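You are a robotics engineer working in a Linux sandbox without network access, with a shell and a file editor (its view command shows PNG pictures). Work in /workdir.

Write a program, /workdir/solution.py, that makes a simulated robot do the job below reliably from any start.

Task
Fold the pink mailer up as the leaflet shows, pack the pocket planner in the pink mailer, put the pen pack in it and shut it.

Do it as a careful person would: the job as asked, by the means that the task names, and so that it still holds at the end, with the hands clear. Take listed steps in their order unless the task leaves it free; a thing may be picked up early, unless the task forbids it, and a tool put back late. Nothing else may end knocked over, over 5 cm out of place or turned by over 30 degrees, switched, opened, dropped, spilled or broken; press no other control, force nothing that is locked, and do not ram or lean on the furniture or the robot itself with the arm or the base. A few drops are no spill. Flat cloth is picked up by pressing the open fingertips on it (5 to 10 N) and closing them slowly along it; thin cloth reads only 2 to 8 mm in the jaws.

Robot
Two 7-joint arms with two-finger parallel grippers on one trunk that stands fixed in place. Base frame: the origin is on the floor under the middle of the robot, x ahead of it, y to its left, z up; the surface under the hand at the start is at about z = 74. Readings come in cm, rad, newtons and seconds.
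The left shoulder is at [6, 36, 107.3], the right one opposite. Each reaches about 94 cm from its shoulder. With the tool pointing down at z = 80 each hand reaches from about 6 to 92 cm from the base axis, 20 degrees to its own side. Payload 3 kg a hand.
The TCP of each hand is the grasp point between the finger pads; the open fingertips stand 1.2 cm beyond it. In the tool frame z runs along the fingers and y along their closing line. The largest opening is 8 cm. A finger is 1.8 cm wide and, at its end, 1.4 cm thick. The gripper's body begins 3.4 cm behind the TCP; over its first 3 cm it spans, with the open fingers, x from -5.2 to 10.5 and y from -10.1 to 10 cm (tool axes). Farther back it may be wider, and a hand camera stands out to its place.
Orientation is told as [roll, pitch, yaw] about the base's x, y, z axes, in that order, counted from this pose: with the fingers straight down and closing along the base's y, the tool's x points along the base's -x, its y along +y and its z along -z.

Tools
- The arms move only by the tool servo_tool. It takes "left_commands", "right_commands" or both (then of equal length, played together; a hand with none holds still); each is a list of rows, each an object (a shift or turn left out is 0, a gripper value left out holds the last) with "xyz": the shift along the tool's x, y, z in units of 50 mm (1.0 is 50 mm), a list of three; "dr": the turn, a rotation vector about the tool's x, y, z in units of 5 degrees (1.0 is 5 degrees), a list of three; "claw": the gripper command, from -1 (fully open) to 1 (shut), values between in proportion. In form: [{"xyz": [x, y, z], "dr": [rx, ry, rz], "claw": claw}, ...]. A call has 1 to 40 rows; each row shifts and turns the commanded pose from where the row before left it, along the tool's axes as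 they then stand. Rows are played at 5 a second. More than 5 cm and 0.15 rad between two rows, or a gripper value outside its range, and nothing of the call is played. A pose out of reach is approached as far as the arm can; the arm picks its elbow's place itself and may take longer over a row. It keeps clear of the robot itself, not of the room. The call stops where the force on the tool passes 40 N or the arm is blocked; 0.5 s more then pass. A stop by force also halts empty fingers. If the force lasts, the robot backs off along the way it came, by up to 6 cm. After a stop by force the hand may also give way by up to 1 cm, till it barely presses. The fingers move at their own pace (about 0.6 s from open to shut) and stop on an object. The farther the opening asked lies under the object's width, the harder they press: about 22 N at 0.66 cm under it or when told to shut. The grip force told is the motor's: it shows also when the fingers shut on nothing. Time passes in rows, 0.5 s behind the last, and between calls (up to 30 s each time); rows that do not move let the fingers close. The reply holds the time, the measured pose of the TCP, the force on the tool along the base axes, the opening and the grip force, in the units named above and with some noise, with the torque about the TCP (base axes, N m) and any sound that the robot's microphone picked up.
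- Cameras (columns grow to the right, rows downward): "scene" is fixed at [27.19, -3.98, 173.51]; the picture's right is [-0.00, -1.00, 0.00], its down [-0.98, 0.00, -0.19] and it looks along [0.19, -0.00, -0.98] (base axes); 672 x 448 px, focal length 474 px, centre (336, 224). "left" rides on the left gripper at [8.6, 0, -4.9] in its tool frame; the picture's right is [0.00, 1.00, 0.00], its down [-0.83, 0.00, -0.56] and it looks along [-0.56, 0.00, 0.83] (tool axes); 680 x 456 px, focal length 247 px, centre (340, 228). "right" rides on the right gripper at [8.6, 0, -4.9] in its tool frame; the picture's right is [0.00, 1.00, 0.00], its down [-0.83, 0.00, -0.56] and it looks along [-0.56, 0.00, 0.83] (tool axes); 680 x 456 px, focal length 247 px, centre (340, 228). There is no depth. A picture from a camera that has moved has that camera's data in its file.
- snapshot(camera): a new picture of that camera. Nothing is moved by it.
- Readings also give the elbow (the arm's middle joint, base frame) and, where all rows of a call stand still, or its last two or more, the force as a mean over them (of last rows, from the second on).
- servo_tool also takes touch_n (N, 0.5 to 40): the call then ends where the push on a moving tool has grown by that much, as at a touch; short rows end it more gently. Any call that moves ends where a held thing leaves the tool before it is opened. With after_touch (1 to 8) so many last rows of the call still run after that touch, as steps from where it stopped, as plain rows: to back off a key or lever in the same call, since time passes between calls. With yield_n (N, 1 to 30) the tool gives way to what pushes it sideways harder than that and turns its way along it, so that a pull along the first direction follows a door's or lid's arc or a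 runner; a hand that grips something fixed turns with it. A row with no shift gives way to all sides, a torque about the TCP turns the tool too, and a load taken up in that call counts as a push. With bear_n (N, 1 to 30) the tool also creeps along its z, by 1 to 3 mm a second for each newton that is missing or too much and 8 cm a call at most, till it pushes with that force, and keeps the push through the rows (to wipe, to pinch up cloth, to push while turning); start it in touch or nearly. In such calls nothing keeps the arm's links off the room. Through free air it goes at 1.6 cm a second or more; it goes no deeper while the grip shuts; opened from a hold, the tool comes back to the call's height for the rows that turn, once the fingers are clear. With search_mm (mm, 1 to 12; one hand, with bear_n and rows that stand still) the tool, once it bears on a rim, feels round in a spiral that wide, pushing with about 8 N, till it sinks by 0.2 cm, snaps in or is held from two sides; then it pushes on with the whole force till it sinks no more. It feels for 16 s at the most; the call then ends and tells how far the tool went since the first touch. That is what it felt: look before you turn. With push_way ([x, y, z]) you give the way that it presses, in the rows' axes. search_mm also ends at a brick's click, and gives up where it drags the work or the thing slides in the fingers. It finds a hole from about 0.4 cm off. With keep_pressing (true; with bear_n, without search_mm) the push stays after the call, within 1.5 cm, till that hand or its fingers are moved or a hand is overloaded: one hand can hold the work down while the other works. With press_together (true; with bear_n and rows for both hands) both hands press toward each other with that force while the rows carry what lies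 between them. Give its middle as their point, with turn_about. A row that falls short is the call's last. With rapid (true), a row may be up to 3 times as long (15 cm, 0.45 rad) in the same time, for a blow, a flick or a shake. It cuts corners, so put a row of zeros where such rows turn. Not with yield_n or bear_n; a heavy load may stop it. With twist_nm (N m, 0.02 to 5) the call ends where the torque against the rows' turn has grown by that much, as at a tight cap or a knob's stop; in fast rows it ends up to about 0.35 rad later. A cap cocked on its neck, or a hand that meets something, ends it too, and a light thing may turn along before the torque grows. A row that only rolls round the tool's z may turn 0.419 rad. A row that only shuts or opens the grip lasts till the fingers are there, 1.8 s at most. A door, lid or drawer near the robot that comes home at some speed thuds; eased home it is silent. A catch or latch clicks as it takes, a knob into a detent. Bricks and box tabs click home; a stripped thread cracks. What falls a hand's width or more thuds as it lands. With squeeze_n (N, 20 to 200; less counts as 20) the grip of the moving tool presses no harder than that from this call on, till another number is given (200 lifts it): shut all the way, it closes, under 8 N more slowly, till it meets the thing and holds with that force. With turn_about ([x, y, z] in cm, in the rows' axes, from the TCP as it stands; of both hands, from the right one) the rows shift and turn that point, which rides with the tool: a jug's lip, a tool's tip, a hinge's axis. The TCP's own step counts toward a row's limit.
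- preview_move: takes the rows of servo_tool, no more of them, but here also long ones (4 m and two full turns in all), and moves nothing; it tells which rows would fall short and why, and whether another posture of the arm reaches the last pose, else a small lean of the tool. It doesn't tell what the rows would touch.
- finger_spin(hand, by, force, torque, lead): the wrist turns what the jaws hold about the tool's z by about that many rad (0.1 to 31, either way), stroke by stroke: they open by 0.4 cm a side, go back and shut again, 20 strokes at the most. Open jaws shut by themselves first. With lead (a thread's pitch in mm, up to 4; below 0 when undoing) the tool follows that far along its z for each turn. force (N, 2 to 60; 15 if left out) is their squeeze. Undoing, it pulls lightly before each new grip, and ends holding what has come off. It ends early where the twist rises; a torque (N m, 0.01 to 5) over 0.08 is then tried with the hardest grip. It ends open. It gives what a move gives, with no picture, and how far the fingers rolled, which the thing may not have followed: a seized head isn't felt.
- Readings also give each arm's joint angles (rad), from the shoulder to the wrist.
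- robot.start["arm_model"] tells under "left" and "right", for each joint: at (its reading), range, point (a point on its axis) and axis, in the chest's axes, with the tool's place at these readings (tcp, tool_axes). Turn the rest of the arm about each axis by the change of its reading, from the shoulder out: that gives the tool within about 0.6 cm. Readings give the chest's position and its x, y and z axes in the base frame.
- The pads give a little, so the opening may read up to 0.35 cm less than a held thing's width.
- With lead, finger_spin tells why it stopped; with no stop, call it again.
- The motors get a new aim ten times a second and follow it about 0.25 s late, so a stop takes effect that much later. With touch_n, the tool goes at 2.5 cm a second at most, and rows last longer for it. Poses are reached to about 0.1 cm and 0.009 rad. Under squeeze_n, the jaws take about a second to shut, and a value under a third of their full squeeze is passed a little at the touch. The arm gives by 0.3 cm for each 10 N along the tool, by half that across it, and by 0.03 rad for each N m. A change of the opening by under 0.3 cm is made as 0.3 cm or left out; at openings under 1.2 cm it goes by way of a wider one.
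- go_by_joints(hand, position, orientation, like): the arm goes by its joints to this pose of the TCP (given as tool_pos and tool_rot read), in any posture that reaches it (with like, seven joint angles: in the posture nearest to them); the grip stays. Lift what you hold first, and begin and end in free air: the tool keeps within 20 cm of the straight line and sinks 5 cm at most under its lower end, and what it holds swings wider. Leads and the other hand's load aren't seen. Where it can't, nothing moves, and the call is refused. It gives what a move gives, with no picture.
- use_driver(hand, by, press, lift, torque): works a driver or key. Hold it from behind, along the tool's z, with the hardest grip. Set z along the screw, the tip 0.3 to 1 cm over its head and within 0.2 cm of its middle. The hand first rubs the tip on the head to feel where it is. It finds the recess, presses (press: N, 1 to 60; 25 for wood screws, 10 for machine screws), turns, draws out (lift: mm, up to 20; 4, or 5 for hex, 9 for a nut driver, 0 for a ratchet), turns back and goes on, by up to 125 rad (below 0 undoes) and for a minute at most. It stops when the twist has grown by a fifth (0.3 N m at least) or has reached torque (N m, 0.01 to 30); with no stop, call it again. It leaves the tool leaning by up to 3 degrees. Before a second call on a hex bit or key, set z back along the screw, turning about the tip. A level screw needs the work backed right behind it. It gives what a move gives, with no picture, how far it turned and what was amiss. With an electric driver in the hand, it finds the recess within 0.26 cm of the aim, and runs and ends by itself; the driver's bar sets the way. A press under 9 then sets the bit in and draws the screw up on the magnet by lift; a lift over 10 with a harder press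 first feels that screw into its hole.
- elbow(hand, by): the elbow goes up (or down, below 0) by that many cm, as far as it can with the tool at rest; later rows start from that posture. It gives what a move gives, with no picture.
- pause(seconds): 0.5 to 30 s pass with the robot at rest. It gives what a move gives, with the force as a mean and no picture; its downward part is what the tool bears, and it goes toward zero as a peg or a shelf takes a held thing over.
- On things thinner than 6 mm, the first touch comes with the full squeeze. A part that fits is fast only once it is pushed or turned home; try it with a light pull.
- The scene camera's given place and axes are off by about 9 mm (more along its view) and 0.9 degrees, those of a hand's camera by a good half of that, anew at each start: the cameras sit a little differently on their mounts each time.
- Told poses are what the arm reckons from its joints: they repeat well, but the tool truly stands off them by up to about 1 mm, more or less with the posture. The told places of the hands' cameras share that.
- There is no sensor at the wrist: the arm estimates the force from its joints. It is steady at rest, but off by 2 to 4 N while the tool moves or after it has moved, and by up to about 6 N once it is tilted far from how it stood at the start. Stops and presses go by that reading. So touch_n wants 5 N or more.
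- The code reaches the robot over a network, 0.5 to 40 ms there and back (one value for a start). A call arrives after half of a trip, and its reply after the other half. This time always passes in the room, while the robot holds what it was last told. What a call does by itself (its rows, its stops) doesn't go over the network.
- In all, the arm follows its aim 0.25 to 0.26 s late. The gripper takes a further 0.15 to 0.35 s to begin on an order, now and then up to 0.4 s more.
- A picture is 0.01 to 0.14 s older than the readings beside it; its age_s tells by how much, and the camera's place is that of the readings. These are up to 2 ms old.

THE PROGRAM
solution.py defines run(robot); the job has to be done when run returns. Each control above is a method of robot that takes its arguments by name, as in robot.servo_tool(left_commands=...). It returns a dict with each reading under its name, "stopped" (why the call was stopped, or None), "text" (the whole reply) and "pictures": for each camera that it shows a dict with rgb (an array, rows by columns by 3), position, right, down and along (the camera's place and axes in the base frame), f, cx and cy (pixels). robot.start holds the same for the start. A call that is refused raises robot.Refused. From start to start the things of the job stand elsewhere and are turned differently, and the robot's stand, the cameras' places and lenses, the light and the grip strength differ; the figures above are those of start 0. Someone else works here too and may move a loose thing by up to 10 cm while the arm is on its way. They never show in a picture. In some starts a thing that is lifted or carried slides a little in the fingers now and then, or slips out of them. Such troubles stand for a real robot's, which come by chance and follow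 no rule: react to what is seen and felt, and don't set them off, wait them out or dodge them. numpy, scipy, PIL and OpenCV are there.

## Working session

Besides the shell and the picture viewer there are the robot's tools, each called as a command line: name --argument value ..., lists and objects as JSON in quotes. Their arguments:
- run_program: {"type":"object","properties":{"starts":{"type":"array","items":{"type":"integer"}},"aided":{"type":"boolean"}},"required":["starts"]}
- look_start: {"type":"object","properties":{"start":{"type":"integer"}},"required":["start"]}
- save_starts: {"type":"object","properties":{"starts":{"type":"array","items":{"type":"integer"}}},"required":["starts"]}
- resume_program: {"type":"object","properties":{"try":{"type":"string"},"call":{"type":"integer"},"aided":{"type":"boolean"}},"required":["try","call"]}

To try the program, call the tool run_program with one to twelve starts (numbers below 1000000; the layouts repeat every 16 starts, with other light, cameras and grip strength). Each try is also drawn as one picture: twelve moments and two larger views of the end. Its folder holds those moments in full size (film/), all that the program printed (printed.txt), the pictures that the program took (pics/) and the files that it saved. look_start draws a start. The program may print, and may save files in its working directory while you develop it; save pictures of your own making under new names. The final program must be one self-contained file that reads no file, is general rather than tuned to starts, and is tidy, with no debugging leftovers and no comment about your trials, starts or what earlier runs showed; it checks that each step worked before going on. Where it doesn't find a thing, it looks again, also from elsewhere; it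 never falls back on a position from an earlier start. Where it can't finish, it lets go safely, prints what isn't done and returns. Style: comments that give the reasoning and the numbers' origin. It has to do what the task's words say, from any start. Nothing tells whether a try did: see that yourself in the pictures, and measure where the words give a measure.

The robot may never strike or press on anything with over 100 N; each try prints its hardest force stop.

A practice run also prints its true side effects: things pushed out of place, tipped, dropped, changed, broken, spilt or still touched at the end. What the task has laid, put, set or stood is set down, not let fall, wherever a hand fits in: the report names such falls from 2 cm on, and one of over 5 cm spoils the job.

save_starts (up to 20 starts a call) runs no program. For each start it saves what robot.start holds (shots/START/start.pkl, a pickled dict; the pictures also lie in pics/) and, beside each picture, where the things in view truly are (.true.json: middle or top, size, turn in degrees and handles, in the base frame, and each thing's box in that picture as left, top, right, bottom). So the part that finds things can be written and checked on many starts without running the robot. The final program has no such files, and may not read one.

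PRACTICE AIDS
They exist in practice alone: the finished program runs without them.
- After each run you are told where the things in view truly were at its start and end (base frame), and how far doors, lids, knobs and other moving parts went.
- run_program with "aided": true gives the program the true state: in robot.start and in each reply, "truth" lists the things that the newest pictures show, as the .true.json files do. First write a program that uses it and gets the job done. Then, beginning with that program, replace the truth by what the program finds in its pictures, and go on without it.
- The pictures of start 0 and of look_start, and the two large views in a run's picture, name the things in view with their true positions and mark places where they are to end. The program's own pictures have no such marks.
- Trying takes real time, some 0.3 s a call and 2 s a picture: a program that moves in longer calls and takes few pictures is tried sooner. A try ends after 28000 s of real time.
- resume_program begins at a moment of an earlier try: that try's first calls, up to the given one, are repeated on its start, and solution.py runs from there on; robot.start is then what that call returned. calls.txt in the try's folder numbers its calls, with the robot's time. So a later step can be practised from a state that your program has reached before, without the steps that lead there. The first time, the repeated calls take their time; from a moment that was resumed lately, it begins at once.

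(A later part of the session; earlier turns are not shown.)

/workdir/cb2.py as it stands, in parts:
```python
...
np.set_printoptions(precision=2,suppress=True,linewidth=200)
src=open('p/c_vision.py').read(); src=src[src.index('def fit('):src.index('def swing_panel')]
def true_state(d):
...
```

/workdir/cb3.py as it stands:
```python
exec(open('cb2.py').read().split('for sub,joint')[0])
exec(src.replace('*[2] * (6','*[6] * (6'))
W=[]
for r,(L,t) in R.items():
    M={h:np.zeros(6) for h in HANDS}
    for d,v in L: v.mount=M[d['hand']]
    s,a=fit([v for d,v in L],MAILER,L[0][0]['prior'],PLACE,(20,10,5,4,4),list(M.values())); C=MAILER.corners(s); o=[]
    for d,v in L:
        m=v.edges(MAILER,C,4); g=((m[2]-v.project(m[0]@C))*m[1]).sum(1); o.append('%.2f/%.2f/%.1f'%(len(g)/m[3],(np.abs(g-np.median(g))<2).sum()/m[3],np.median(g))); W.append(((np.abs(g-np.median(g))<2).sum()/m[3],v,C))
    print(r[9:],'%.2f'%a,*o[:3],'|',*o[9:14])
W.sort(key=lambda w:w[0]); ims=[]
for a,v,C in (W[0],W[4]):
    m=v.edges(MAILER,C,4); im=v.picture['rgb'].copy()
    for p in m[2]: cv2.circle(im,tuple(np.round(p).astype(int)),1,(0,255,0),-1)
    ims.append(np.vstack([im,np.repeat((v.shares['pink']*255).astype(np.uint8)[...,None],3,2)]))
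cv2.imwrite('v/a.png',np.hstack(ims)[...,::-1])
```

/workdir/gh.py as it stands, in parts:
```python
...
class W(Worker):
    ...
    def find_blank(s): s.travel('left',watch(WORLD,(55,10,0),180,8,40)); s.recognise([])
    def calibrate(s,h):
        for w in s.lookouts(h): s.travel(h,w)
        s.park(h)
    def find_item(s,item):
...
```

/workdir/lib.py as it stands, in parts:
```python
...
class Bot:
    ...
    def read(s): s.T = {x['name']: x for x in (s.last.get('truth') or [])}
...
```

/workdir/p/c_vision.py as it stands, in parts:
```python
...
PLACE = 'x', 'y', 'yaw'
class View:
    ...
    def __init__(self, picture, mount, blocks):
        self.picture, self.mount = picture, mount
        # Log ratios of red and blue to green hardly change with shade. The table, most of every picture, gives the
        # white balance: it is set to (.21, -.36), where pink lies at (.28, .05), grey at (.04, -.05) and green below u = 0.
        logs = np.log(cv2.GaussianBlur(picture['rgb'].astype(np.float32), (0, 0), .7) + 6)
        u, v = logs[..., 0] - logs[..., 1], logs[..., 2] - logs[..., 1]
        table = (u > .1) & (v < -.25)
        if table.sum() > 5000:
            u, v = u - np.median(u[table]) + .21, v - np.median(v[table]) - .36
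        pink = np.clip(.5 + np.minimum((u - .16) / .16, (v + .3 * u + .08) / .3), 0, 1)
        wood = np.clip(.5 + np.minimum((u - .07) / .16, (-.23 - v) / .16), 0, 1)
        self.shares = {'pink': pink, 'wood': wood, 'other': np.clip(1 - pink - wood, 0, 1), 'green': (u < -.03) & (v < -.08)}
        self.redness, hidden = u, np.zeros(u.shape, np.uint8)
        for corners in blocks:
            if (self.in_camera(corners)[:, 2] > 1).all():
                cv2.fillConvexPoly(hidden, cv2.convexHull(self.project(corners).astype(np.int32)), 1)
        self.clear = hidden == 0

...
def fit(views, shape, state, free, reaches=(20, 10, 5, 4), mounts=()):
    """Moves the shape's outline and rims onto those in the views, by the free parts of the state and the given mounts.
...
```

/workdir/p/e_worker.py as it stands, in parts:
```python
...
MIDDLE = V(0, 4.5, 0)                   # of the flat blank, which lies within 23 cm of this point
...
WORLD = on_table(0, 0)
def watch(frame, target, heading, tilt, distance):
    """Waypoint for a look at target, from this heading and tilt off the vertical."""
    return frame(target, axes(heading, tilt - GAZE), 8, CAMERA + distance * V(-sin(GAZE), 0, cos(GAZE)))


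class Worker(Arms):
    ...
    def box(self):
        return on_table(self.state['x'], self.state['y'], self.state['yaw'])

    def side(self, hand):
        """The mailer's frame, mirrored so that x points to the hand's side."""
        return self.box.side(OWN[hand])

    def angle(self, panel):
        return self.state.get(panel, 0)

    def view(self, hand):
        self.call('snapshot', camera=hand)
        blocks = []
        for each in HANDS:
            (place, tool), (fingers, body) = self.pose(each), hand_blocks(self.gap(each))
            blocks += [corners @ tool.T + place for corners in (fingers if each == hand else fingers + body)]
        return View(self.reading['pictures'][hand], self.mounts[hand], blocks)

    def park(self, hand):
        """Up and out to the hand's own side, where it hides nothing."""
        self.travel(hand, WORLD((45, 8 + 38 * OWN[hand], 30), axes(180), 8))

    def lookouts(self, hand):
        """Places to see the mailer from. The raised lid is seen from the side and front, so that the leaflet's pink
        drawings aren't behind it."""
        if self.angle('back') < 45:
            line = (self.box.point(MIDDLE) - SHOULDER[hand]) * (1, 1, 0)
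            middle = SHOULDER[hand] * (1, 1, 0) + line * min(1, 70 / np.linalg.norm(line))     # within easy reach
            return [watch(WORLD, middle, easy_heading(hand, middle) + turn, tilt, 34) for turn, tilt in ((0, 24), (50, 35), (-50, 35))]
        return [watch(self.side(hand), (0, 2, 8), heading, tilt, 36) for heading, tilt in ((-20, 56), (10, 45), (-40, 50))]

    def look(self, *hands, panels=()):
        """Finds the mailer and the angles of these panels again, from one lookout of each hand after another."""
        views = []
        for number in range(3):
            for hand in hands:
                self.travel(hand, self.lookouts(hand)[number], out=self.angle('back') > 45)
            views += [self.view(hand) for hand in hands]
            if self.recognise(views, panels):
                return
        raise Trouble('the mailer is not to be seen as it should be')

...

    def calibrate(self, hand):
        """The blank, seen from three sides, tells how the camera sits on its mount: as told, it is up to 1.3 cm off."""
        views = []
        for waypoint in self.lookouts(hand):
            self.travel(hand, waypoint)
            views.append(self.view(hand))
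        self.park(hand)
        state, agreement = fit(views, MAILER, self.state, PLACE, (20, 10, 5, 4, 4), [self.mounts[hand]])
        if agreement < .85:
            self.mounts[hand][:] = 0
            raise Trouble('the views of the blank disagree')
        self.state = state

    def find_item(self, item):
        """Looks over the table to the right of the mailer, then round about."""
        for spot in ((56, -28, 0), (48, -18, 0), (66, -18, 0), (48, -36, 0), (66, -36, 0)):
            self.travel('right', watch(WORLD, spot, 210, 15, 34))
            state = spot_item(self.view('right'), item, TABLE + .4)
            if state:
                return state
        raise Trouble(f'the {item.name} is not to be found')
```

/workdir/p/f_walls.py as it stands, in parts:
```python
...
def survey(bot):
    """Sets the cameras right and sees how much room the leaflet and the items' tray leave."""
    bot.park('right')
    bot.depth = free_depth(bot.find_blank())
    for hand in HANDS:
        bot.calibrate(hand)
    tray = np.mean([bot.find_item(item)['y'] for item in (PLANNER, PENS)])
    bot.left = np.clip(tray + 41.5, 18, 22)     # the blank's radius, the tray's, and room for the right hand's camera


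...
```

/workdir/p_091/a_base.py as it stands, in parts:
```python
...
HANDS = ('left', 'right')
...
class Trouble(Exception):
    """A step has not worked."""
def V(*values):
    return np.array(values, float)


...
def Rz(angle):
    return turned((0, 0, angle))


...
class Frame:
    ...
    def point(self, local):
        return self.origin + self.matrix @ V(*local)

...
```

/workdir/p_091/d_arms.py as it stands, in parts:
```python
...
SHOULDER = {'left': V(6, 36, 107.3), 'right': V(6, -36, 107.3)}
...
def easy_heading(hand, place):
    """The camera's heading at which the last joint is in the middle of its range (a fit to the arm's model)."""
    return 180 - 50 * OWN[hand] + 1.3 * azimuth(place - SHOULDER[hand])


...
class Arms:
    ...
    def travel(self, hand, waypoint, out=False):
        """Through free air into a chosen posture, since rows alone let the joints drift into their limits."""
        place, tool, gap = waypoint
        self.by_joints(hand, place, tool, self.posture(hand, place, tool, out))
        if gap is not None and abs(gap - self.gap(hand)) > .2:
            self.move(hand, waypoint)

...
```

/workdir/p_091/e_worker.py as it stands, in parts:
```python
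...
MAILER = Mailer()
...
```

```bash
cd /workdir; python - <<'E'
s=open('p/c_vision.py').read()
s=s.replace('''        table = (u > .1) & (v < -.25)
        if table.sum() > 5000:
            u, v = u - np.median(u[table]) + .21, v - np.median(v[table]) - .36
''','''        clipped = logs[..., 0] > np.log(250)
        table = (u > .1) & (v < -.25) & ~clipped
        if table.sum() > 5000:
            u, v = u - np.median(u[table]) + .21, v - np.median(v[table]) - .36
        u += 2.5 * clipped * np.maximum(v, 0)   # overexposed pink loses its red first, but stays bluer than white
''').replace("*[2] * (6","*[6] * (6")
open('p/c_vision.py','w').write(s)
s=open('p/e_worker.py').read()
a=s.index("    def lookouts("); b=s.index("    def look(")
s=s[:a]+'''    def over_blank(self, hand, turn, tilt, across=0):
        line = (self.box.point(MIDDLE) - SHOULDER[hand]) * (1, 1, 0)
        middle = SHOULDER[hand] * (1, 1, 0) + line * min(1, 64 / np.linalg.norm(line))      # within easy reach
        heading = easy_heading(hand, middle) + turn
        return watch(WORLD, middle + Rz(heading) @ V(0, across, 0), heading, tilt, 34)

    def lookouts(self, hand):
        """Places to see the mailer from. The raised lid is seen from the side and front, so that the leaflet's pink
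        drawings aren't behind it."""
        if self.angle('back') < 45:
            return [self.over_blank(hand, *shot) for shot in ((0, 24), (50, 35), (-50, 35))]
        return [watch(self.side(hand), (0, 2, 8), heading, tilt, 36) for heading, tilt in ((-20, 56), (10, 45), (-40, 50))]

'''+s[b:]
a=s.index("    def calibrate("); b=s.index("    def find_item(")
s=s[:a]+'''    def calibrate(self):
        """Views of the blank tell how the cameras sit on their mounts: as told, they put it up to 1.3 cm off. A step
        sideways shows a mount's turn, and views from different sides show its shift."""
        views = []
        for hand in HANDS:
            for shot in ((0, 24, 14), (0, 24, -14), (50, 35), (0, 52), (-50, 35)):
                self.travel(hand, self.over_blank(hand, *shot))
                views.append(self.view(hand))
            self.park(hand)
        state, agreement = fit(views, MAILER, self.state, PLACE, (20, 10, 5, 4, 4), list(self.mounts.values()))
        if agreement < .82:
            self.mounts = {hand: np.zeros(6) for hand in HANDS}
            raise Trouble('the views of the blank disagree')
        self.state = state

'''+s[b:]
open('p/e_worker.py','w').write(s)
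s=open('p/f_walls.py').read()
s=s.replace("    for hand in HANDS:\n        bot.calibrate(hand)\n","    bot.calibrate()\n")
open('p/f_walls.py','w').write(s)
s=open('gh.py').read()
s=s.replace("""    def calibrate(s,h):
        for w in s.lookouts(h): s.travel(h,w)
        s.park(h)""","""    def calibrate(s):
      for h in HANDS:
        for shot in ((0, 24, 14), (0, 24, -14), (50, 35), (0, 52), (-50, 35)): s.travel(h,s.over_blank(h,*shot))
        s.park(h)""")
open('gh.py','w').write(s)
E
sed -i "s/^exec(src.replace.*$//" cb3.py; python cb3.py
```

```text
start1 0.93 0.98/0.96/1.2 0.95/0.93/1.2 0.99/0.97/1.2 | 0.98/0.97/1.1 0.99/0.95/0.8 0.99/0.98/1.2 0.99/0.81/1.2 0.99/0.95/1.4
start10 0.96 0.99/0.97/1.0 0.99/0.98/1.1 0.99/0.95/1.0 | 1.00/1.00/1.2 0.99/0.98/0.9 0.99/0.98/1.1 0.99/0.95/1.2 0.99/0.93/1.1
start3 0.92 1.00/0.98/1.3 0.99/0.99/1.2 0.98/0.96/1.2 | 0.99/0.99/1.0 0.99/0.99/1.0 0.98/0.88/0.7 0.82/0.81/2.0 0.98/0.86/0.9
start4 0.95 0.99/0.96/1.3 0.98/0.97/1.4 0.98/0.94/1.1 | 0.99/0.98/1.2 0.98/0.97/1.1 0.98/0.97/1.4 0.95/0.91/1.7 0.99/0.92/1.0
start6 0.92 0.98/0.97/1.2 0.99/0.95/1.1 1.00/0.95/1.1 | 0.97/0.93/1.5 0.94/0.92/0.6 1.00/1.00/1.3 0.92/0.89/0.9 0.69/0.66/1.1
start9 0.95 0.98/0.91/1.3 0.99/0.96/1.5 0.99/0.96/1.3 | 0.99/0.97/1.1 0.99/0.95/1.1 0.99/0.98/1.2 0.99/0.97/1.6 1.00/0.98/1.3
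```

```bash
cd /workdir && ls && wc -l p/*.py && cat mk.py && cat dev.py
```

```text
c1.py
c2.py
c3.py
cb.py
cb2.py
cb3.py
cb4.py
cl.py
dev.py
e1.py
e10.py
e11.py
e12.py
e13.py
e14.py
e15.py
e16.py
e17.py
e18.py
e19.py
e2.py
e20.py
e21.py
e22.py
e23.py
e24.py
e25.py
e26.py
e27.py
e28.py
e29.py
e3.py
e30.py
e31.py
e32.py
e33.py
e34.py
e4.py
e5.py
e6.py
e7.py
e8.py
e9.py
ev.py
f_walls_old.py
fit2.py
fit3.py
fit4.py
fitmeet.py
g1.py
g2.py
g3.py
g4.py
g5.py
g6.py
g7.py
gh.py
kin.py
last.sh
lib.py
lib0.py
lib1.py
lib2.py
meet2.pkl
mk.py
mysim.py
o1.py
o2.py
o3.py
o4.py
o5.py
o6.py
ov.py
ov2.py
p
p_091
pics
rect.py
runs
s1.pkl
s1.py
s2.pkl
s3.pkl
shots
solution.py
st1.py
st2.py
st3.py
st4.py
start0
t1.py
t2.py
t3.py
t4.py
t5.py
t6.py
t7.py
t8.py
t9.py
t9b.py
tile.py
v
vis.py
x1.py
x2.py
x3.py
x4.py
x4g.py
   99 p/a_base.py
  100 p/b_shapes.py
  208 p/c_vision.py
  149 p/d_arms.py
  127 p/e_worker.py
  396 p/f_walls.py
  203 p/g_lid.py
   42 p/h_run.py
 1324 total
"""mk.py [final] | mk.py KEY=VALUE ..."""
import sys,glob
s=''.join(open(f).read() for f in sorted(glob.glob('/workdir/p/*.py')))
if sys.argv[1:]!=['final']:
    o=dict(TRUTH=0,QUIET=0,VERBOSE=(),FIRST=0,LAST=None,RESUME=None,EXP=None,ONCE=0)
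    for a in sys.argv[1:]: k,v=a.split('=',1); o[k]=glob.glob('/workdir/runs/%s*/**/bot%03d.pkl'%(v.split('/')[0],int(v.split('/')[1])),recursive=True)[0] if k=='RESUME' else eval(v)
    s+='\n'+''.join('%s = %r\n'%kv for kv in o.items())+open('/workdir/dev.py').read()+(open('/workdir/'+o['EXP']).read() if o['EXP'] else '')
open('/workdir/solution.py','w').write(s); compile(s,'s','exec'); print(len(s.split('\n')),'lines')


# ---- development hooks
import pickle, time
np.set_printoptions(precision=2, suppress=True, linewidth=200)
KEY = {'front wall': 'front', 'back wall': 'back', 'lid': 'lid', 'tuck flap': 'tuck'}
for _s, _n in ((1, 'right'), (-1, 'left')):
    KEY.update({f'{_n} {a}': (b, _s) for a, b in (('front ear', 'front ear'), ('back ear', 'back ear'), ('outer wall', 'outer'), ('wall top', 'top'), ('inner wall', 'inner'), ('lid wing', 'wing'))})
def short(k): return k[0].upper() if isinstance(k, str) else {'front ear': 'f', 'back ear': 'b', 'outer': 'O', 'top': 'T', 'inner': 'I', 'wing': 'W'}[k[0]] + '+-'[k[1] < 0]
Plain = Worker
class Worker(Plain):
    def __init__(s, robot):
        if 'arm_model' not in robot.start: robot.start['arm_model'] = pickle.load(open('/workdir/shots/1/start.pkl', 'rb'))['arm_model']
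        super().__init__(robot); s.T = {}; s.n = 0; s.note(); s.step = ''; s.was = {}; globals()['BOT'] = s
    def note(s):
        for t in s.reading.get('truth') or []:
            o = s.T.get(t['name']); s.T[t['name']] = t
            if o and t['name'] in ('pocket planner', 'pen pack') and 'packing' not in s.step and np.linalg.norm(V(*o['centre']) - t['centre']) > .5: print('  MOVED', s.n, t['name'], o['centre'], t['centre'])
    def call(s, tool, **a):
        try: super().call(tool, **a)
        except Trouble as e: print('  REFUSED', s.n, e, *[V(*v) if isinstance(v, list) and tool != 'servo_tool' else '' for v in a.values()], V(*s.reading[a.get('hand', 'left') + '_joint angles'])); raise
        s.n += 1; s.note(); r = s.reading
        notes = [l[:130] for l in r['text'].split('\n') if l and not any(k in l.split(':')[0] for k in ('time_s', 'tool_pos', 'tool_rot', 'wrist_force', 'mean force', 'torque', 'finger_gap', 'grip_force', 'joint angles', 'elbow', 'chest', 'joints allow', 'stops so far', 'stopped in'))] if tool != 'snapshot' else []
        if r['stopped'] and not ('left the tool' in r['stopped'] and 'side wall' in s.step): notes.append('STOP ' + r['stopped'][:90])
        if notes: print('  NOTE', s.n, *notes)
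        if VERBOSE and any(v in s.step for v in VERBOSE) and tool == 'servo_tool' and s.T: s.tell()
    def true(s):
        if 'pink mailer' not in s.T: return None
        m = s.T['pink mailer']; st = {'x': m['centre'][0], 'y': m['centre'][1], 'yaw': m['yaw']}
        P = [t for n, t in s.T.items() if 'axis' in t and n[12:] in ('front wall', 'back wall', 'left outer wall', 'right outer wall')]
        if P: st['yaw'] += np.clip(np.mean([(azimuth(t['axis']) - m['yaw'] + 45) % 90 - 45 for t in P]), -.5, .5)
        return st | {KEY[n[12:]]: t['now'] for n, t in s.T.items() if n[12:] in KEY}
    def changes(s):
        t = s.true(); out = ' '.join('%s=%.0f' % (short(k), v) for k, v in t.items() if k in KEY.values() and abs(v - s.was.get(k, 0)) > 2.5)
        s.was.update({k: v for k, v in t.items() if abs(v - s.was.get(k, 0)) > 2.5}); return out
    def tell(s):
        f = lambda v, d=1: '[' + ' '.join('%.*f' % (d, x) for x in v) + ']'; m = s.T['pink mailer']
        print('   #%d' % s.n, *['%s%s F%s g%.2f' % (h[0].upper(), f(s.box.local(s.tip(h))), f(s.box.matrix.T @ s.reading[h + '_wrist_force'], 0), s.gap(h)) for h in HANDS], 'M%s %.0f t%s' % (f(s.box.local(m['centre'])), wrap(m['yaw'] - s.state['yaw']), m['tilt']), s.changes())
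    def view(s, hand):
        v = super().view(hand)
        if s.T: pickle.dump(dict(picture=v.picture | {'rgb': cv2.imencode('.png', v.picture['rgb'])[1]}, clear=np.packbits(v.clear), hand=hand, mount=s.mounts[hand].copy(), truth=s.true(), T=s.T, prior=dict(s.state), step=s.step, n=s.n), open('view%03d.pkl' % s.n, 'wb'))
        v.n = s.n; return v
    def recognise(s, views, panels=()):
        prior = dict(s.state); ok = super().recognise(views, panels); t = s.true()
        if t:
            pickle.dump(dict(views=[v.n for v in views], panels=list(panels), prior=prior, truth=t, step=s.step), open('look%03d.pkl' % s.n, 'wb'))
            e = V(s.state['x'] - t['x'], s.state['y'] - t['y'], wrap(s.state['yaw'] - t['yaw']) / 5); bad = ['%s %.0f/%.0f' % (short(k), s.angle(k), t.get(k, 0)) for k in panels if abs(s.angle(k) - t.get(k, 0)) > 4]
            if not QUIET and (not ok or np.abs(e).max() > .25 or bad): print('  look', s.n, ok, e, *bad)
            if TRUTH: s.state.update({k: t[k] for k in ('x', 'y', 'yaw', *panels) if k in t}); return True
        return ok
def traced(name, step):
    def go(bot, *a):
        bot.step = name; n = bot.n + 1
        try: step(bot, *a)
        finally:
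            print('%s #%d-%d' % (name, n, bot.n), bot.changes() if bot.T else '', *(['depth', bot.depth, bot.left, bot.mounts['left'], bot.mounts['right']] if step is survey else []))
            if step is pack and bot.T: print('  ', *['%s %s %.0f t%s' % (n, bot.box.local(bot.T[n]['centre']), wrap(2 * (bot.T[n]['yaw'] - bot.state['yaw'])) / 2, bot.T[n]['tilt']) for n in ('pocket planner', 'pen pack') if n in bot.T])
            pickle.dump({k: getattr(bot, k) for k in ('state', 'mounts', 'depth', 'left', 'holder', 'aim')}, open('bot%03d.pkl' % bot.n, 'wb'))
    return go
STEPS = [(n, traced(n, f), *a) for n, f, *a in STEPS][FIRST:LAST]
if RESUME:
    _init = Worker.__init__
    def _again(s, robot): _init(s, robot); s.__dict__.update(pickle.load(open(RESUME, 'rb'))); s.n = int(RESUME[-7:-4])
    Worker.__init__ = _again
if LAST:
    _run = run
    def run(robot):
        def once(bot, *a): raise SystemError('end')
        STEPS.append(('end', once))
        try: _run(robot)
        except SystemError: pass
if ONCE:
    def stand_back(bot): raise SystemError('first trouble')
```

```bash
cd /workdir && cat p/a_base.py p/b_shapes.py p/c_vision.py
```

```text
import cv2
import numpy as np
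from scipy import ndimage
from scipy.optimize import least_squares
from scipy.spatial.transform import Rotation

# ---------------------------------------------------------------- geometry
# Lengths are in cm and angles in degrees unless a name says otherwise.

TABLE = 74.0                    # height of the work top
HANDS = ('left', 'right')
DOWN = np.diag([-1., 1., -1.])  # the tool's axes where its orientation reads zero
TIP = 1.23                      # the fingertips stand this far beyond the TCP


class Trouble(Exception):
    """A step has not worked."""


def V(*values):
    return np.array(values, float)


def sin(angle):
    return np.sin(np.radians(angle))


def cos(angle):
    return np.cos(np.radians(angle))


def turned(vector):
    """Rotation matrix of a rotation vector in degrees."""
    return cv2.Rodrigues(np.radians(V(*vector)))[0]


def Rx(angle):
    return turned((angle, 0, 0))


def Ry(angle):
    return turned((0, angle, 0))


def Rz(angle):
    return turned((0, 0, angle))


def wrap(angle):
    return (angle + 180) % 360 - 180


def azimuth(vector):
    return np.degrees(np.arctan2(vector[1], vector[0]))


def span(first, last, step):
    """From first to last in equal steps no longer than step."""
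    return np.linspace(first, last, int(np.ceil(abs(last - first) / step - 1e-9)) + 1)


def blend(keys, step):
    """Values along the polyline through keys (the first left out), none changing by more than step."""
    keys = np.array(keys, float)
    return [a + (b - a) * t for a, b in zip(keys, keys[1:]) for t in span(0, 1, step / max(step, np.abs(b - a).max()))[1:]]


def axes(heading, lean=0, toward=None):
    """Tool axes: fingers down and camera toward heading, then leant by lean, by default to the camera's side."""
    toward = heading if toward is None else toward
    return Rz(toward) @ Ry(lean) @ Rz(heading - toward - 180) @ DOWN


class Frame:
    """Axes in which moves are planned. Mirrored, it turns a move for one side of the mailer into that for the other."""

    def __init__(self, origin, matrix):
        self.origin, self.matrix = V(*origin), matrix

    def point(self, local):
        return self.origin + self.matrix @ V(*local)

    def local(self, point):
        return self.matrix.T @ (V(*point) - self.origin)

    def child(self, origin=(0, 0, 0), matrix=np.eye(3)):
        return Frame(self.point(origin), self.matrix @ matrix)

    def side(self, sign):
        return self.child(matrix=np.diag([sign, 1., 1.]))

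    def __call__(self, place, tool, gap=None, spot=(0, 0, 0)):
        """Waypoint (TCP, axes, opening) that puts spot (tool axes, from between the fingertips) at place."""
        tcp = self.point(V(*place) - tool @ (V(*spot) + V(0, 0, TIP)))
        return tcp, self.matrix @ tool @ np.diag([1, np.sign(np.linalg.det(self.matrix)), 1]), gap


def on_table(x, y, yaw=0):
    return Frame((x, y, TABLE), Rz(yaw))


# ---------------------------------------------------------------- shapes
# The mailer's frame has its origin under the middle of the floor, x along the length and y toward the lid. Its sides
# are named +1 and -1 after their x. The die line is measured from top views of the flat blank. Every crease lies in the
# middle of the board, and its angle counts from flat toward the inside of the box.

BOARD = .29
HALF = BOARD / 2
END, SIDE = 5.4, 8.82           # creases round the floor: front and back wall at y = -/+ END, side walls at x = -/+ SIDE
EAR_X, WING_X = 8.48, 7.67      # creases of the ears and of the lid's wings
WALL, ROLL, LID = 5.9, .67, 10.48   # height of back and side walls, width of a side wall's top, depth of the lid
RIM = HALF + WALL               # height of the lid's hinge


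def die_line():
    """Panels as name: (parent, point of the crease, its axis, outline on the flat blank), parents first."""
    def whole(half):
        return half + [(-x, y) for x, y in half[::-1]]

    panels = {
        'floor': (None, None, None, whole([(SIDE, -END), (SIDE, END)])),
        'front': ('floor', (0, -END), (-1, 0), whole([(0.1, -9.95), (.85, -10.3), (1.2, -11.15), (EAR_X, -11.15), (EAR_X, -END)])),
        'back': ('floor', (0, END), (1, 0), whole([(EAR_X, END), (EAR_X, 11.3)])),
        'lid': ('back', (0, 11.3), (1, 0), whole([(WING_X, 11.3), (WING_X, 21.78)])),
        'tuck': ('lid', (0, 21.78), (1, 0), whole([(7.25, 21.78), (7.25, 24.9), (7, 26), (6.2, 26.8), (5.1, 27.08)]))}
    ear = [(EAR_X, 5.65), (13.02, 5.65), (13.42, 6.05), (13.42, 9.37), (11.02, 10.8), (EAR_X, 10.97)]
    wing = [(WING_X, 11.6), (8.8, 11.87), (9.7, 12.41), (10.6, 13.32), (12.68, 15.95), (12.68, 19.4), (WING_X, 21.13)]
    for s in (1, -1):
        for name, parent, outline in (
                ('front ear', 'front', [(x, -y) for x, y in ear[::-1]]), ('back ear', 'back', ear), ('wing', 'lid', wing),
                ('outer', 'floor', [(SIDE, -5.49), (14.72, -5.49), (14.72, 5.49), (SIDE, 5.49)]),
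                ('top', ('outer', s), [(14.72, -5.03), (15.39, -5.03), (15.39, 5.03), (14.72, 5.03)]),
                ('inner', ('top', s), [(15.39, -5.03), (21.07, -4.77), (21.07, 4.77), (15.39, 5.03)])):
            panels[name, s] = parent, (s * outline[0][0], 0), (0, -s), [(s * x, y) for x, y in outline[::s]]
    return panels


class Mailer:
    """The mailer as pink faces. Its state holds x, y, yaw and the angle of each panel that isn't flat."""
    colour = 'pink'
    panels = die_line()

    def __init__(self):
        # Two faces a panel, each anticlockwise from outside. The cut edges show white fluting, so they are kept apart:
        # rims has those of the panels whose angle can't always be told from the outline.
        self.flat, self.faces, self.rims, count = {}, [], {}, 0
        for name, (_, point, axis, outline) in self.panels.items():
            self.flat[name] = V(*[(x, y, HALF) for x, y in outline], *[(x, y, -HALF) for x, y in outline[::-1]])
            upper, lower = count + np.arange(2 * len(outline)).reshape(2, -1)
            self.faces += [upper, lower]
            count += 2 * len(outline)
            if name in ('front', 'tuck') or name[0] in ('front ear', 'back ear', 'wing'):
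                free = np.abs((V(*outline) - point) @ (axis[1], -axis[0])) > .1
                self.rims[name] = [[upper[i], upper[i - 1], lower[-i], lower[-i - 1]] for i in range(len(outline))
                                   if free[i] and free[i - 1] or name != 'front' and (free[i] or free[i - 1])]

    def corners(self, state):
        poses = {'floor': (Rz(state['yaw']), V(state['x'], state['y'], TABLE + HALF))}
        for name, (parent, point, axis, _) in self.panels.items():
            if parent:
                (matrix, shift), fold = poses[parent], turned(V(*axis, 0) * state.get(name, 0))
                poses[name] = matrix @ fold, shift + matrix @ (V(*point, 0) - fold @ V(*point, 0))
        return np.vstack([self.flat[name] @ matrix.T + shift for name, (matrix, shift) in poses.items()])


MAILER = Mailer()


def block(xs, ys, zs):
    return V(*[(x, y, z) for x in xs for y in ys for z in zs])


class Item:
    """A thing to pack, as a block. Its state holds x, y, z of the middle and yaw, with pitch and roll if it is tilted."""
    colour, rims = 'other', {}
    faces = [np.array(f) for f in ((0, 1, 3, 2), (4, 6, 7, 5), (0, 4, 5, 1), (2, 3, 7, 6), (0, 2, 6, 4), (1, 5, 7, 3))]

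    def __init__(self, name, size, green):
        self.name, self.size, self.green = name, V(*size), green

    @staticmethod
    def frame(state):
        return Frame((state['x'], state['y'], state['z']), Rz(state['yaw']) @ Ry(state.get('pitch', 0)) @ Rx(state.get('roll', 0)))

    def corners(self, state):
        frame = self.frame(state)
        return block(*[(-s / 2, s / 2) for s in self.size]) @ frame.matrix.T + frame.origin


PLANNER = Item('pocket planner', (10, 5.6, 1.7), green=True)
PENS = Item('pen pack', (11, 4.2, 1.7), green=False)


def hand_blocks(gap):
    """Blocks round fingers, body, camera and wrist in tool axes, a little larger than they are."""
    fingers = [np.vstack([block((-1.2, 1.2), (s * (gap / 2 - .3), s * (gap / 2 + 1.7)), (TIP + .3, -.7)),
                          block((-1.4, 1.4), (s * gap / 2, s * (gap / 2 + 3)), (-1.9, -3.6))]) for s in (1, -1)]
    return fingers, [block((-2.5, 2.5), (-10.6, 10.6), (-3.1, -10)), block((-5.6, 11.8), (-2.2, 2.2), (-4, -10.5)),
                     block((-5.5, 5.5), (-5.5, 5.5), (-10, -24))]


# ---------------------------------------------------------------- seeing

PLACE = 'x', 'y', 'yaw'


class View:
    """A picture of a hand's camera, sorted by colour, with the parts that the hands hide."""

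    def __init__(self, picture, mount, blocks):
        self.picture, self.mount = picture, mount
        # Log ratios of red and blue to green hardly change with shade. The table, most of every picture, gives the
        # white balance: it is set to (.21, -.36), where pink lies at (.28, .05), grey at (.04, -.05) and green below u = 0.
        logs = np.log(cv2.GaussianBlur(picture['rgb'].astype(np.float32), (0, 0), .7) + 6)
        u, v = logs[..., 0] - logs[..., 1], logs[..., 2] - logs[..., 1]
        clipped = logs[..., 0] > np.log(250)
        table = (u > .1) & (v < -.25) & ~clipped
        if table.sum() > 5000:
            u, v = u - np.median(u[table]) + .21, v - np.median(v[table]) - .36
        u += 2.5 * clipped * np.maximum(v, 0)   # overexposed pink loses its red first, but stays bluer than white
        pink = np.clip(.5 + np.minimum((u - .16) / .16, (v + .3 * u + .08) / .3), 0, 1)
        wood = np.clip(.5 + np.minimum((u - .07) / .16, (-.23 - v) / .16), 0, 1)
        self.shares = {'pink': pink, 'wood': wood, 'other': np.clip(1 - pink - wood, 0, 1), 'green': (u < -.03) & (v < -.08)}
        self.redness, hidden = u, np.zeros(u.shape, np.uint8)
        for corners in blocks:
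            if (self.in_camera(corners)[:, 2] > 1).all():
                cv2.fillConvexPoly(hidden, cv2.convexHull(self.project(corners).astype(np.int32)), 1)
        self.clear = hidden == 0

    def camera(self):
        """Place and axes (columns: right, down, along) as told, corrected by the mount's turn and shift."""
        told = V(*[self.picture[key] for key in ('right', 'down', 'along')]).T
        return self.picture['position'] + told @ self.mount[3:], told @ turned(self.mount[:3])

    def in_camera(self, points):
        place, matrix = self.camera()
        return (points - place) @ matrix

    def project(self, points):
        p = self.in_camera(points)
        return p[:, :2] / np.maximum(p[:, 2:], 1) * self.picture['f'] + (self.picture['cx'] - .5, self.picture['cy'] - .5)

    def lift(self, pixels, height):
        """The points at this height that the pixels show."""
        place, matrix = self.camera()
        rays = (np.array(pixels) - (self.picture['cx'] - .5, self.picture['cy'] - .5)) / self.picture['f']
        rays = np.c_[rays, np.ones(len(rays))] @ matrix.T
        return place + rays * (height - place[2]) / np.minimum(rays[:, 2:], -.05)

    @staticmethod
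    def sample(image, pixels):
        return ndimage.map_coordinates(image.astype(np.float32), [pixels[..., 1], pixels[..., 0]], order=1)

    def draw(self, shape, corners):
        """The shape's mask and the faces that look at the camera."""
        pixels = self.project(corners)
        mask, facing = np.zeros(self.clear.shape, np.uint8), []
        for face in shape.faces:
            if cv2.contourArea(pixels[face].astype(np.float32), True) < 0:
                cv2.fillPoly(mask, [np.round(pixels[face] * 8).astype(np.int32)], 1, shift=3)
                facing.append(face)
        return cv2.morphologyEx(mask, cv2.MORPH_CLOSE, np.ones((3, 3))) > 0, facing

    def crossings(self, corners, lines, offsets):
        """Points every four pixels on lines (pairs of weights of the corners), their normals, and pixels along those."""
        weights, normals = [np.zeros((0, len(corners)))], [np.zeros((0, 2))]
        for first, last in lines:
            along = np.diff(self.project(V(first, last) @ corners), axis=0)[0]
            length = max(1, np.hypot(*along))
            t = np.arange(2, min(length, 900) - 2, 4)[:, None] / length
            weights.append(first + t * (last - first))
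            normals.append(np.tile(V(-along[1], along[0]) / length, (len(t), 1)))
        weights, normals = np.vstack(weights), np.vstack(normals)
        pixels = self.project(weights @ corners)[:, None] + normals[:, None] * offsets[:, None]
        keep = self.sample(self.clear, pixels).min(1) > .99
        return weights[keep], normals[keep], pixels[keep]

    def edges(self, shape, corners, reach):
        """Points of the shape's outline, their normals, where the picture has the edge, and how many were looked for."""
        mask, facing = self.draw(shape, corners)
        unit = np.eye(len(corners))
        lines = [(unit[i], unit[j]) for face in facing for i, j in zip(face, np.roll(face, -1))]
        weights, normals, pixels = self.crossings(corners, lines, np.arange(-reach - 4, reach + 4) + .5)
        drawn = self.sample(mask, pixels[:, reach + 1:reach + 9])
        keep = (drawn[:, :2].min(1) > .5) & (drawn[:, -2:].max(1) < .5)
        weights, normals, pixels = weights[keep], normals[keep], pixels[keep]
        # The edge is the nearest fall from four pixels of the colour to four without it. The colour's sum over those
        # eight places it to a part of a pixel.
        sums = np.cumsum(np.pad(self.sample(self.shares[shape.colour], pixels), ((0, 0), (1, 0))), 1)
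        inside, outside = sums[:, 4:-4] - sums[:, :-8], sums[:, 8:] - sums[:, 4:-4]
        best = np.argmax(inside - outside - np.abs(np.arange(-reach, reach + 1)) / reach, 1)
        inside, outside = (part[np.arange(len(best)), best] for part in (inside, outside))
        found = inside - outside > 2
        targets = pixels[:, reach + 4] + normals * (best - reach - .5 + inside + outside - 4)[:, None]
        return weights[found], normals[found], targets[found], len(found)

    def stripes(self, rims, corners, reach):
        """Likewise for the cut edges that face the camera: they show as stripes that are less red than both their sides."""
        unit, at = np.eye(len(corners)), self.project(corners).astype(np.float32)
        lines = [((unit[a] + unit[d]) / 2, (unit[b] + unit[c]) / 2) for a, b, c, d in rims
                 if cv2.contourArea(at[[a, b, c, d]], True) < -.7 * np.hypot(*(at[a] - at[b]))]
        weights, normals, pixels = self.crossings(corners, lines, np.arange(-reach - 3, reach + 3.1, .5))
        red = self.sample(self.redness, pixels)
        depth = np.minimum(red[:, :-12], red[:, 12:]) - red[:, 6:-6]
        found = depth.max(1) > .07
        return weights[found], normals[found], pixels[np.arange(len(red)), depth.argmax(1) + 6][found]


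def fit(views, shape, state, free, reaches=(20, 10, 5, 4), mounts=()):
    """Moves the shape's outline and rims onto those in the views, by the free parts of the state and the given mounts.

    Returns the state and the share of the visible outline that lies within two pixels of an edge."""
    state = {key: 0 for key in free} | state
    first = V(*[state[key] for key in free], *np.ravel(mounts), 0)
    # Weak pulls keep what the views don't show where it was. The last unknown is how far blur has spread the colour.
    pull = V(*[.5 if key in ('x', 'y', 'z') else .1 for key in free], *[6] * (6 * len(mounts)), 2)
    rims = sum(shape.rims.values(), [])

    def gaps(corners, matches):
        return np.concatenate([((view.project(weights @ corners) - targets) * normals).sum(1)
                               for view, (weights, normals, targets, *_) in zip(views, matches)])

    def misfit(values):
        state.update(zip(free, values))
        for mount, part in zip(mounts, values[len(free):-1].reshape(-1, 6)):
            mount[:] = part
        corners = shape.corners(state)
        return np.r_[gaps(corners, edges) + values[-1], gaps(corners, stripes), pull * (values - first)]

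    values = first
    for reach in reaches:
        edges = [view.edges(shape, shape.corners(state), reach) for view in views]
        stripes = [view.stripes(rims * (reach < 6), shape.corners(state), 3) for view in views]
        values = least_squares(misfit, values, loss='soft_l1' if reach > 5 else 'cauchy', f_scale=max(.7, reach / 10), max_nfev=12).x
        close = np.abs(misfit(values)[:sum(len(match[0]) for match in edges)]) < 2
    return state, close.sum() / max(40, sum(match[3] for match in edges))


def swing_panel(views, state, panel):
    """The angle of one panel at which the mailer covers most pink and least else, and its rim lies on most of a stripe."""
    def score(angle):
        corners = MAILER.corners(state | {panel: angle})
        return sum(((2 * view.shares['pink'] - 1) * view.clear)[view.draw(MAILER, corners)[0]].sum()
                   + 60 * len(view.stripes(MAILER.rims.get(panel, []), corners, 1)[0]) for view in views) \
            - 2 * abs(angle - state.get(panel, 0))

    return max(np.arange(-88. if panel == 'lid' else -20., 128, 4), key=score)


def fit_mailer(views, state, panels):
    state = fit(views, MAILER, state, PLACE, (20, 10, 5))[0]
    for panel in panels:
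        state[panel] = swing_panel(views, state, panel)
    return fit(views, MAILER, state, (*PLACE, *panels), (10, 5, 4))


def largest_patch(mask):
    _, labels, stats, _ = cv2.connectedComponentsWithStats(cv2.morphologyEx(mask.astype(np.uint8), cv2.MORPH_CLOSE, np.ones((7, 7))))
    return labels == 1 + np.argmax(stats[1:, cv2.CC_STAT_AREA]) if len(stats) > 1 else mask


def overlap(view, shape, state, patch):
    """Intersection over union of the drawn shape and a patch of the picture."""
    mask = view.draw(shape, shape.corners(state))[0] & view.clear
    return (mask & patch).sum() / max(1, (mask | patch).sum())


def search(view, shape, state, patch, yaws):
    """The state in which the shape covers the patch best: at each yaw its centroid is moved onto the patch's."""
    def centre(mask):
        moments = cv2.moments(mask.astype(np.uint8))
        return view.lift([V(moments['m10'], moments['m01']) / max(1, moments['m00'])], TABLE + 2)[0]

    goal, tries = centre(patch), []
    for yaw in yaws:
        trial = state | {'x': goal[0], 'y': goal[1], 'yaw': yaw}
        for _ in range(3):
            shift = goal - centre(view.draw(shape, shape.corners(trial))[0] & view.clear)
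            trial = trial | {'x': trial['x'] + shift[0], 'y': trial['y'] + shift[1]}
        tries.append(trial)
    return max(tries, key=lambda trial: overlap(view, shape, trial, patch))


def spot_item(view, item, ground):
    """The state of an item that lies flat at this height, if the view has a patch of its size and colour."""
    other = cv2.morphologyEx(((view.shares['other'] > .5) & view.clear).astype(np.uint8), cv2.MORPH_OPEN, np.ones((3, 3)))
    found = []
    for outline in cv2.findContours(other, cv2.RETR_EXTERNAL, cv2.CHAIN_APPROX_SIMPLE)[0]:
        if cv2.contourArea(outline) > 300:
            patch = cv2.fillConvexPoly(np.zeros_like(other), cv2.convexHull(outline), 1) > 0
            if (view.shares['green'][patch].mean() > .4) == item.green:
                state = search(view, item, {'z': ground + item.size[2] / 2}, patch, range(0, 180, 15))
                found.append((overlap(view, item, state, patch), state, patch))
    score, state, patch = max(found, key=lambda entry: entry[0], default=(0, None, None))
    if score < .7:
        return None
    view.shares['other'][ndimage.binary_erosion(patch, iterations=2)] = 1   # so that its print makes no edges
    state, agreement = fit([view], item, state, PLACE, (8, 5, 4))
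    return state if agreement > .6 else None


def free_depth(view):
    """How far from the robot the table is bare before the leaflet, over the width that the work takes."""
    xs, ys = np.meshgrid(np.arange(55, 100, .5), np.arange(-5, 40.))
    pixels = view.project(np.stack([xs.ravel(), ys.ravel(), np.full(xs.size, TABLE)], 1))
    taken = (view.sample(view.shares['other'] * view.clear, pixels) > .5).reshape(xs.shape)
    return xs[ndimage.binary_opening(taken, np.ones((3, 3)))].min(initial=100)
```

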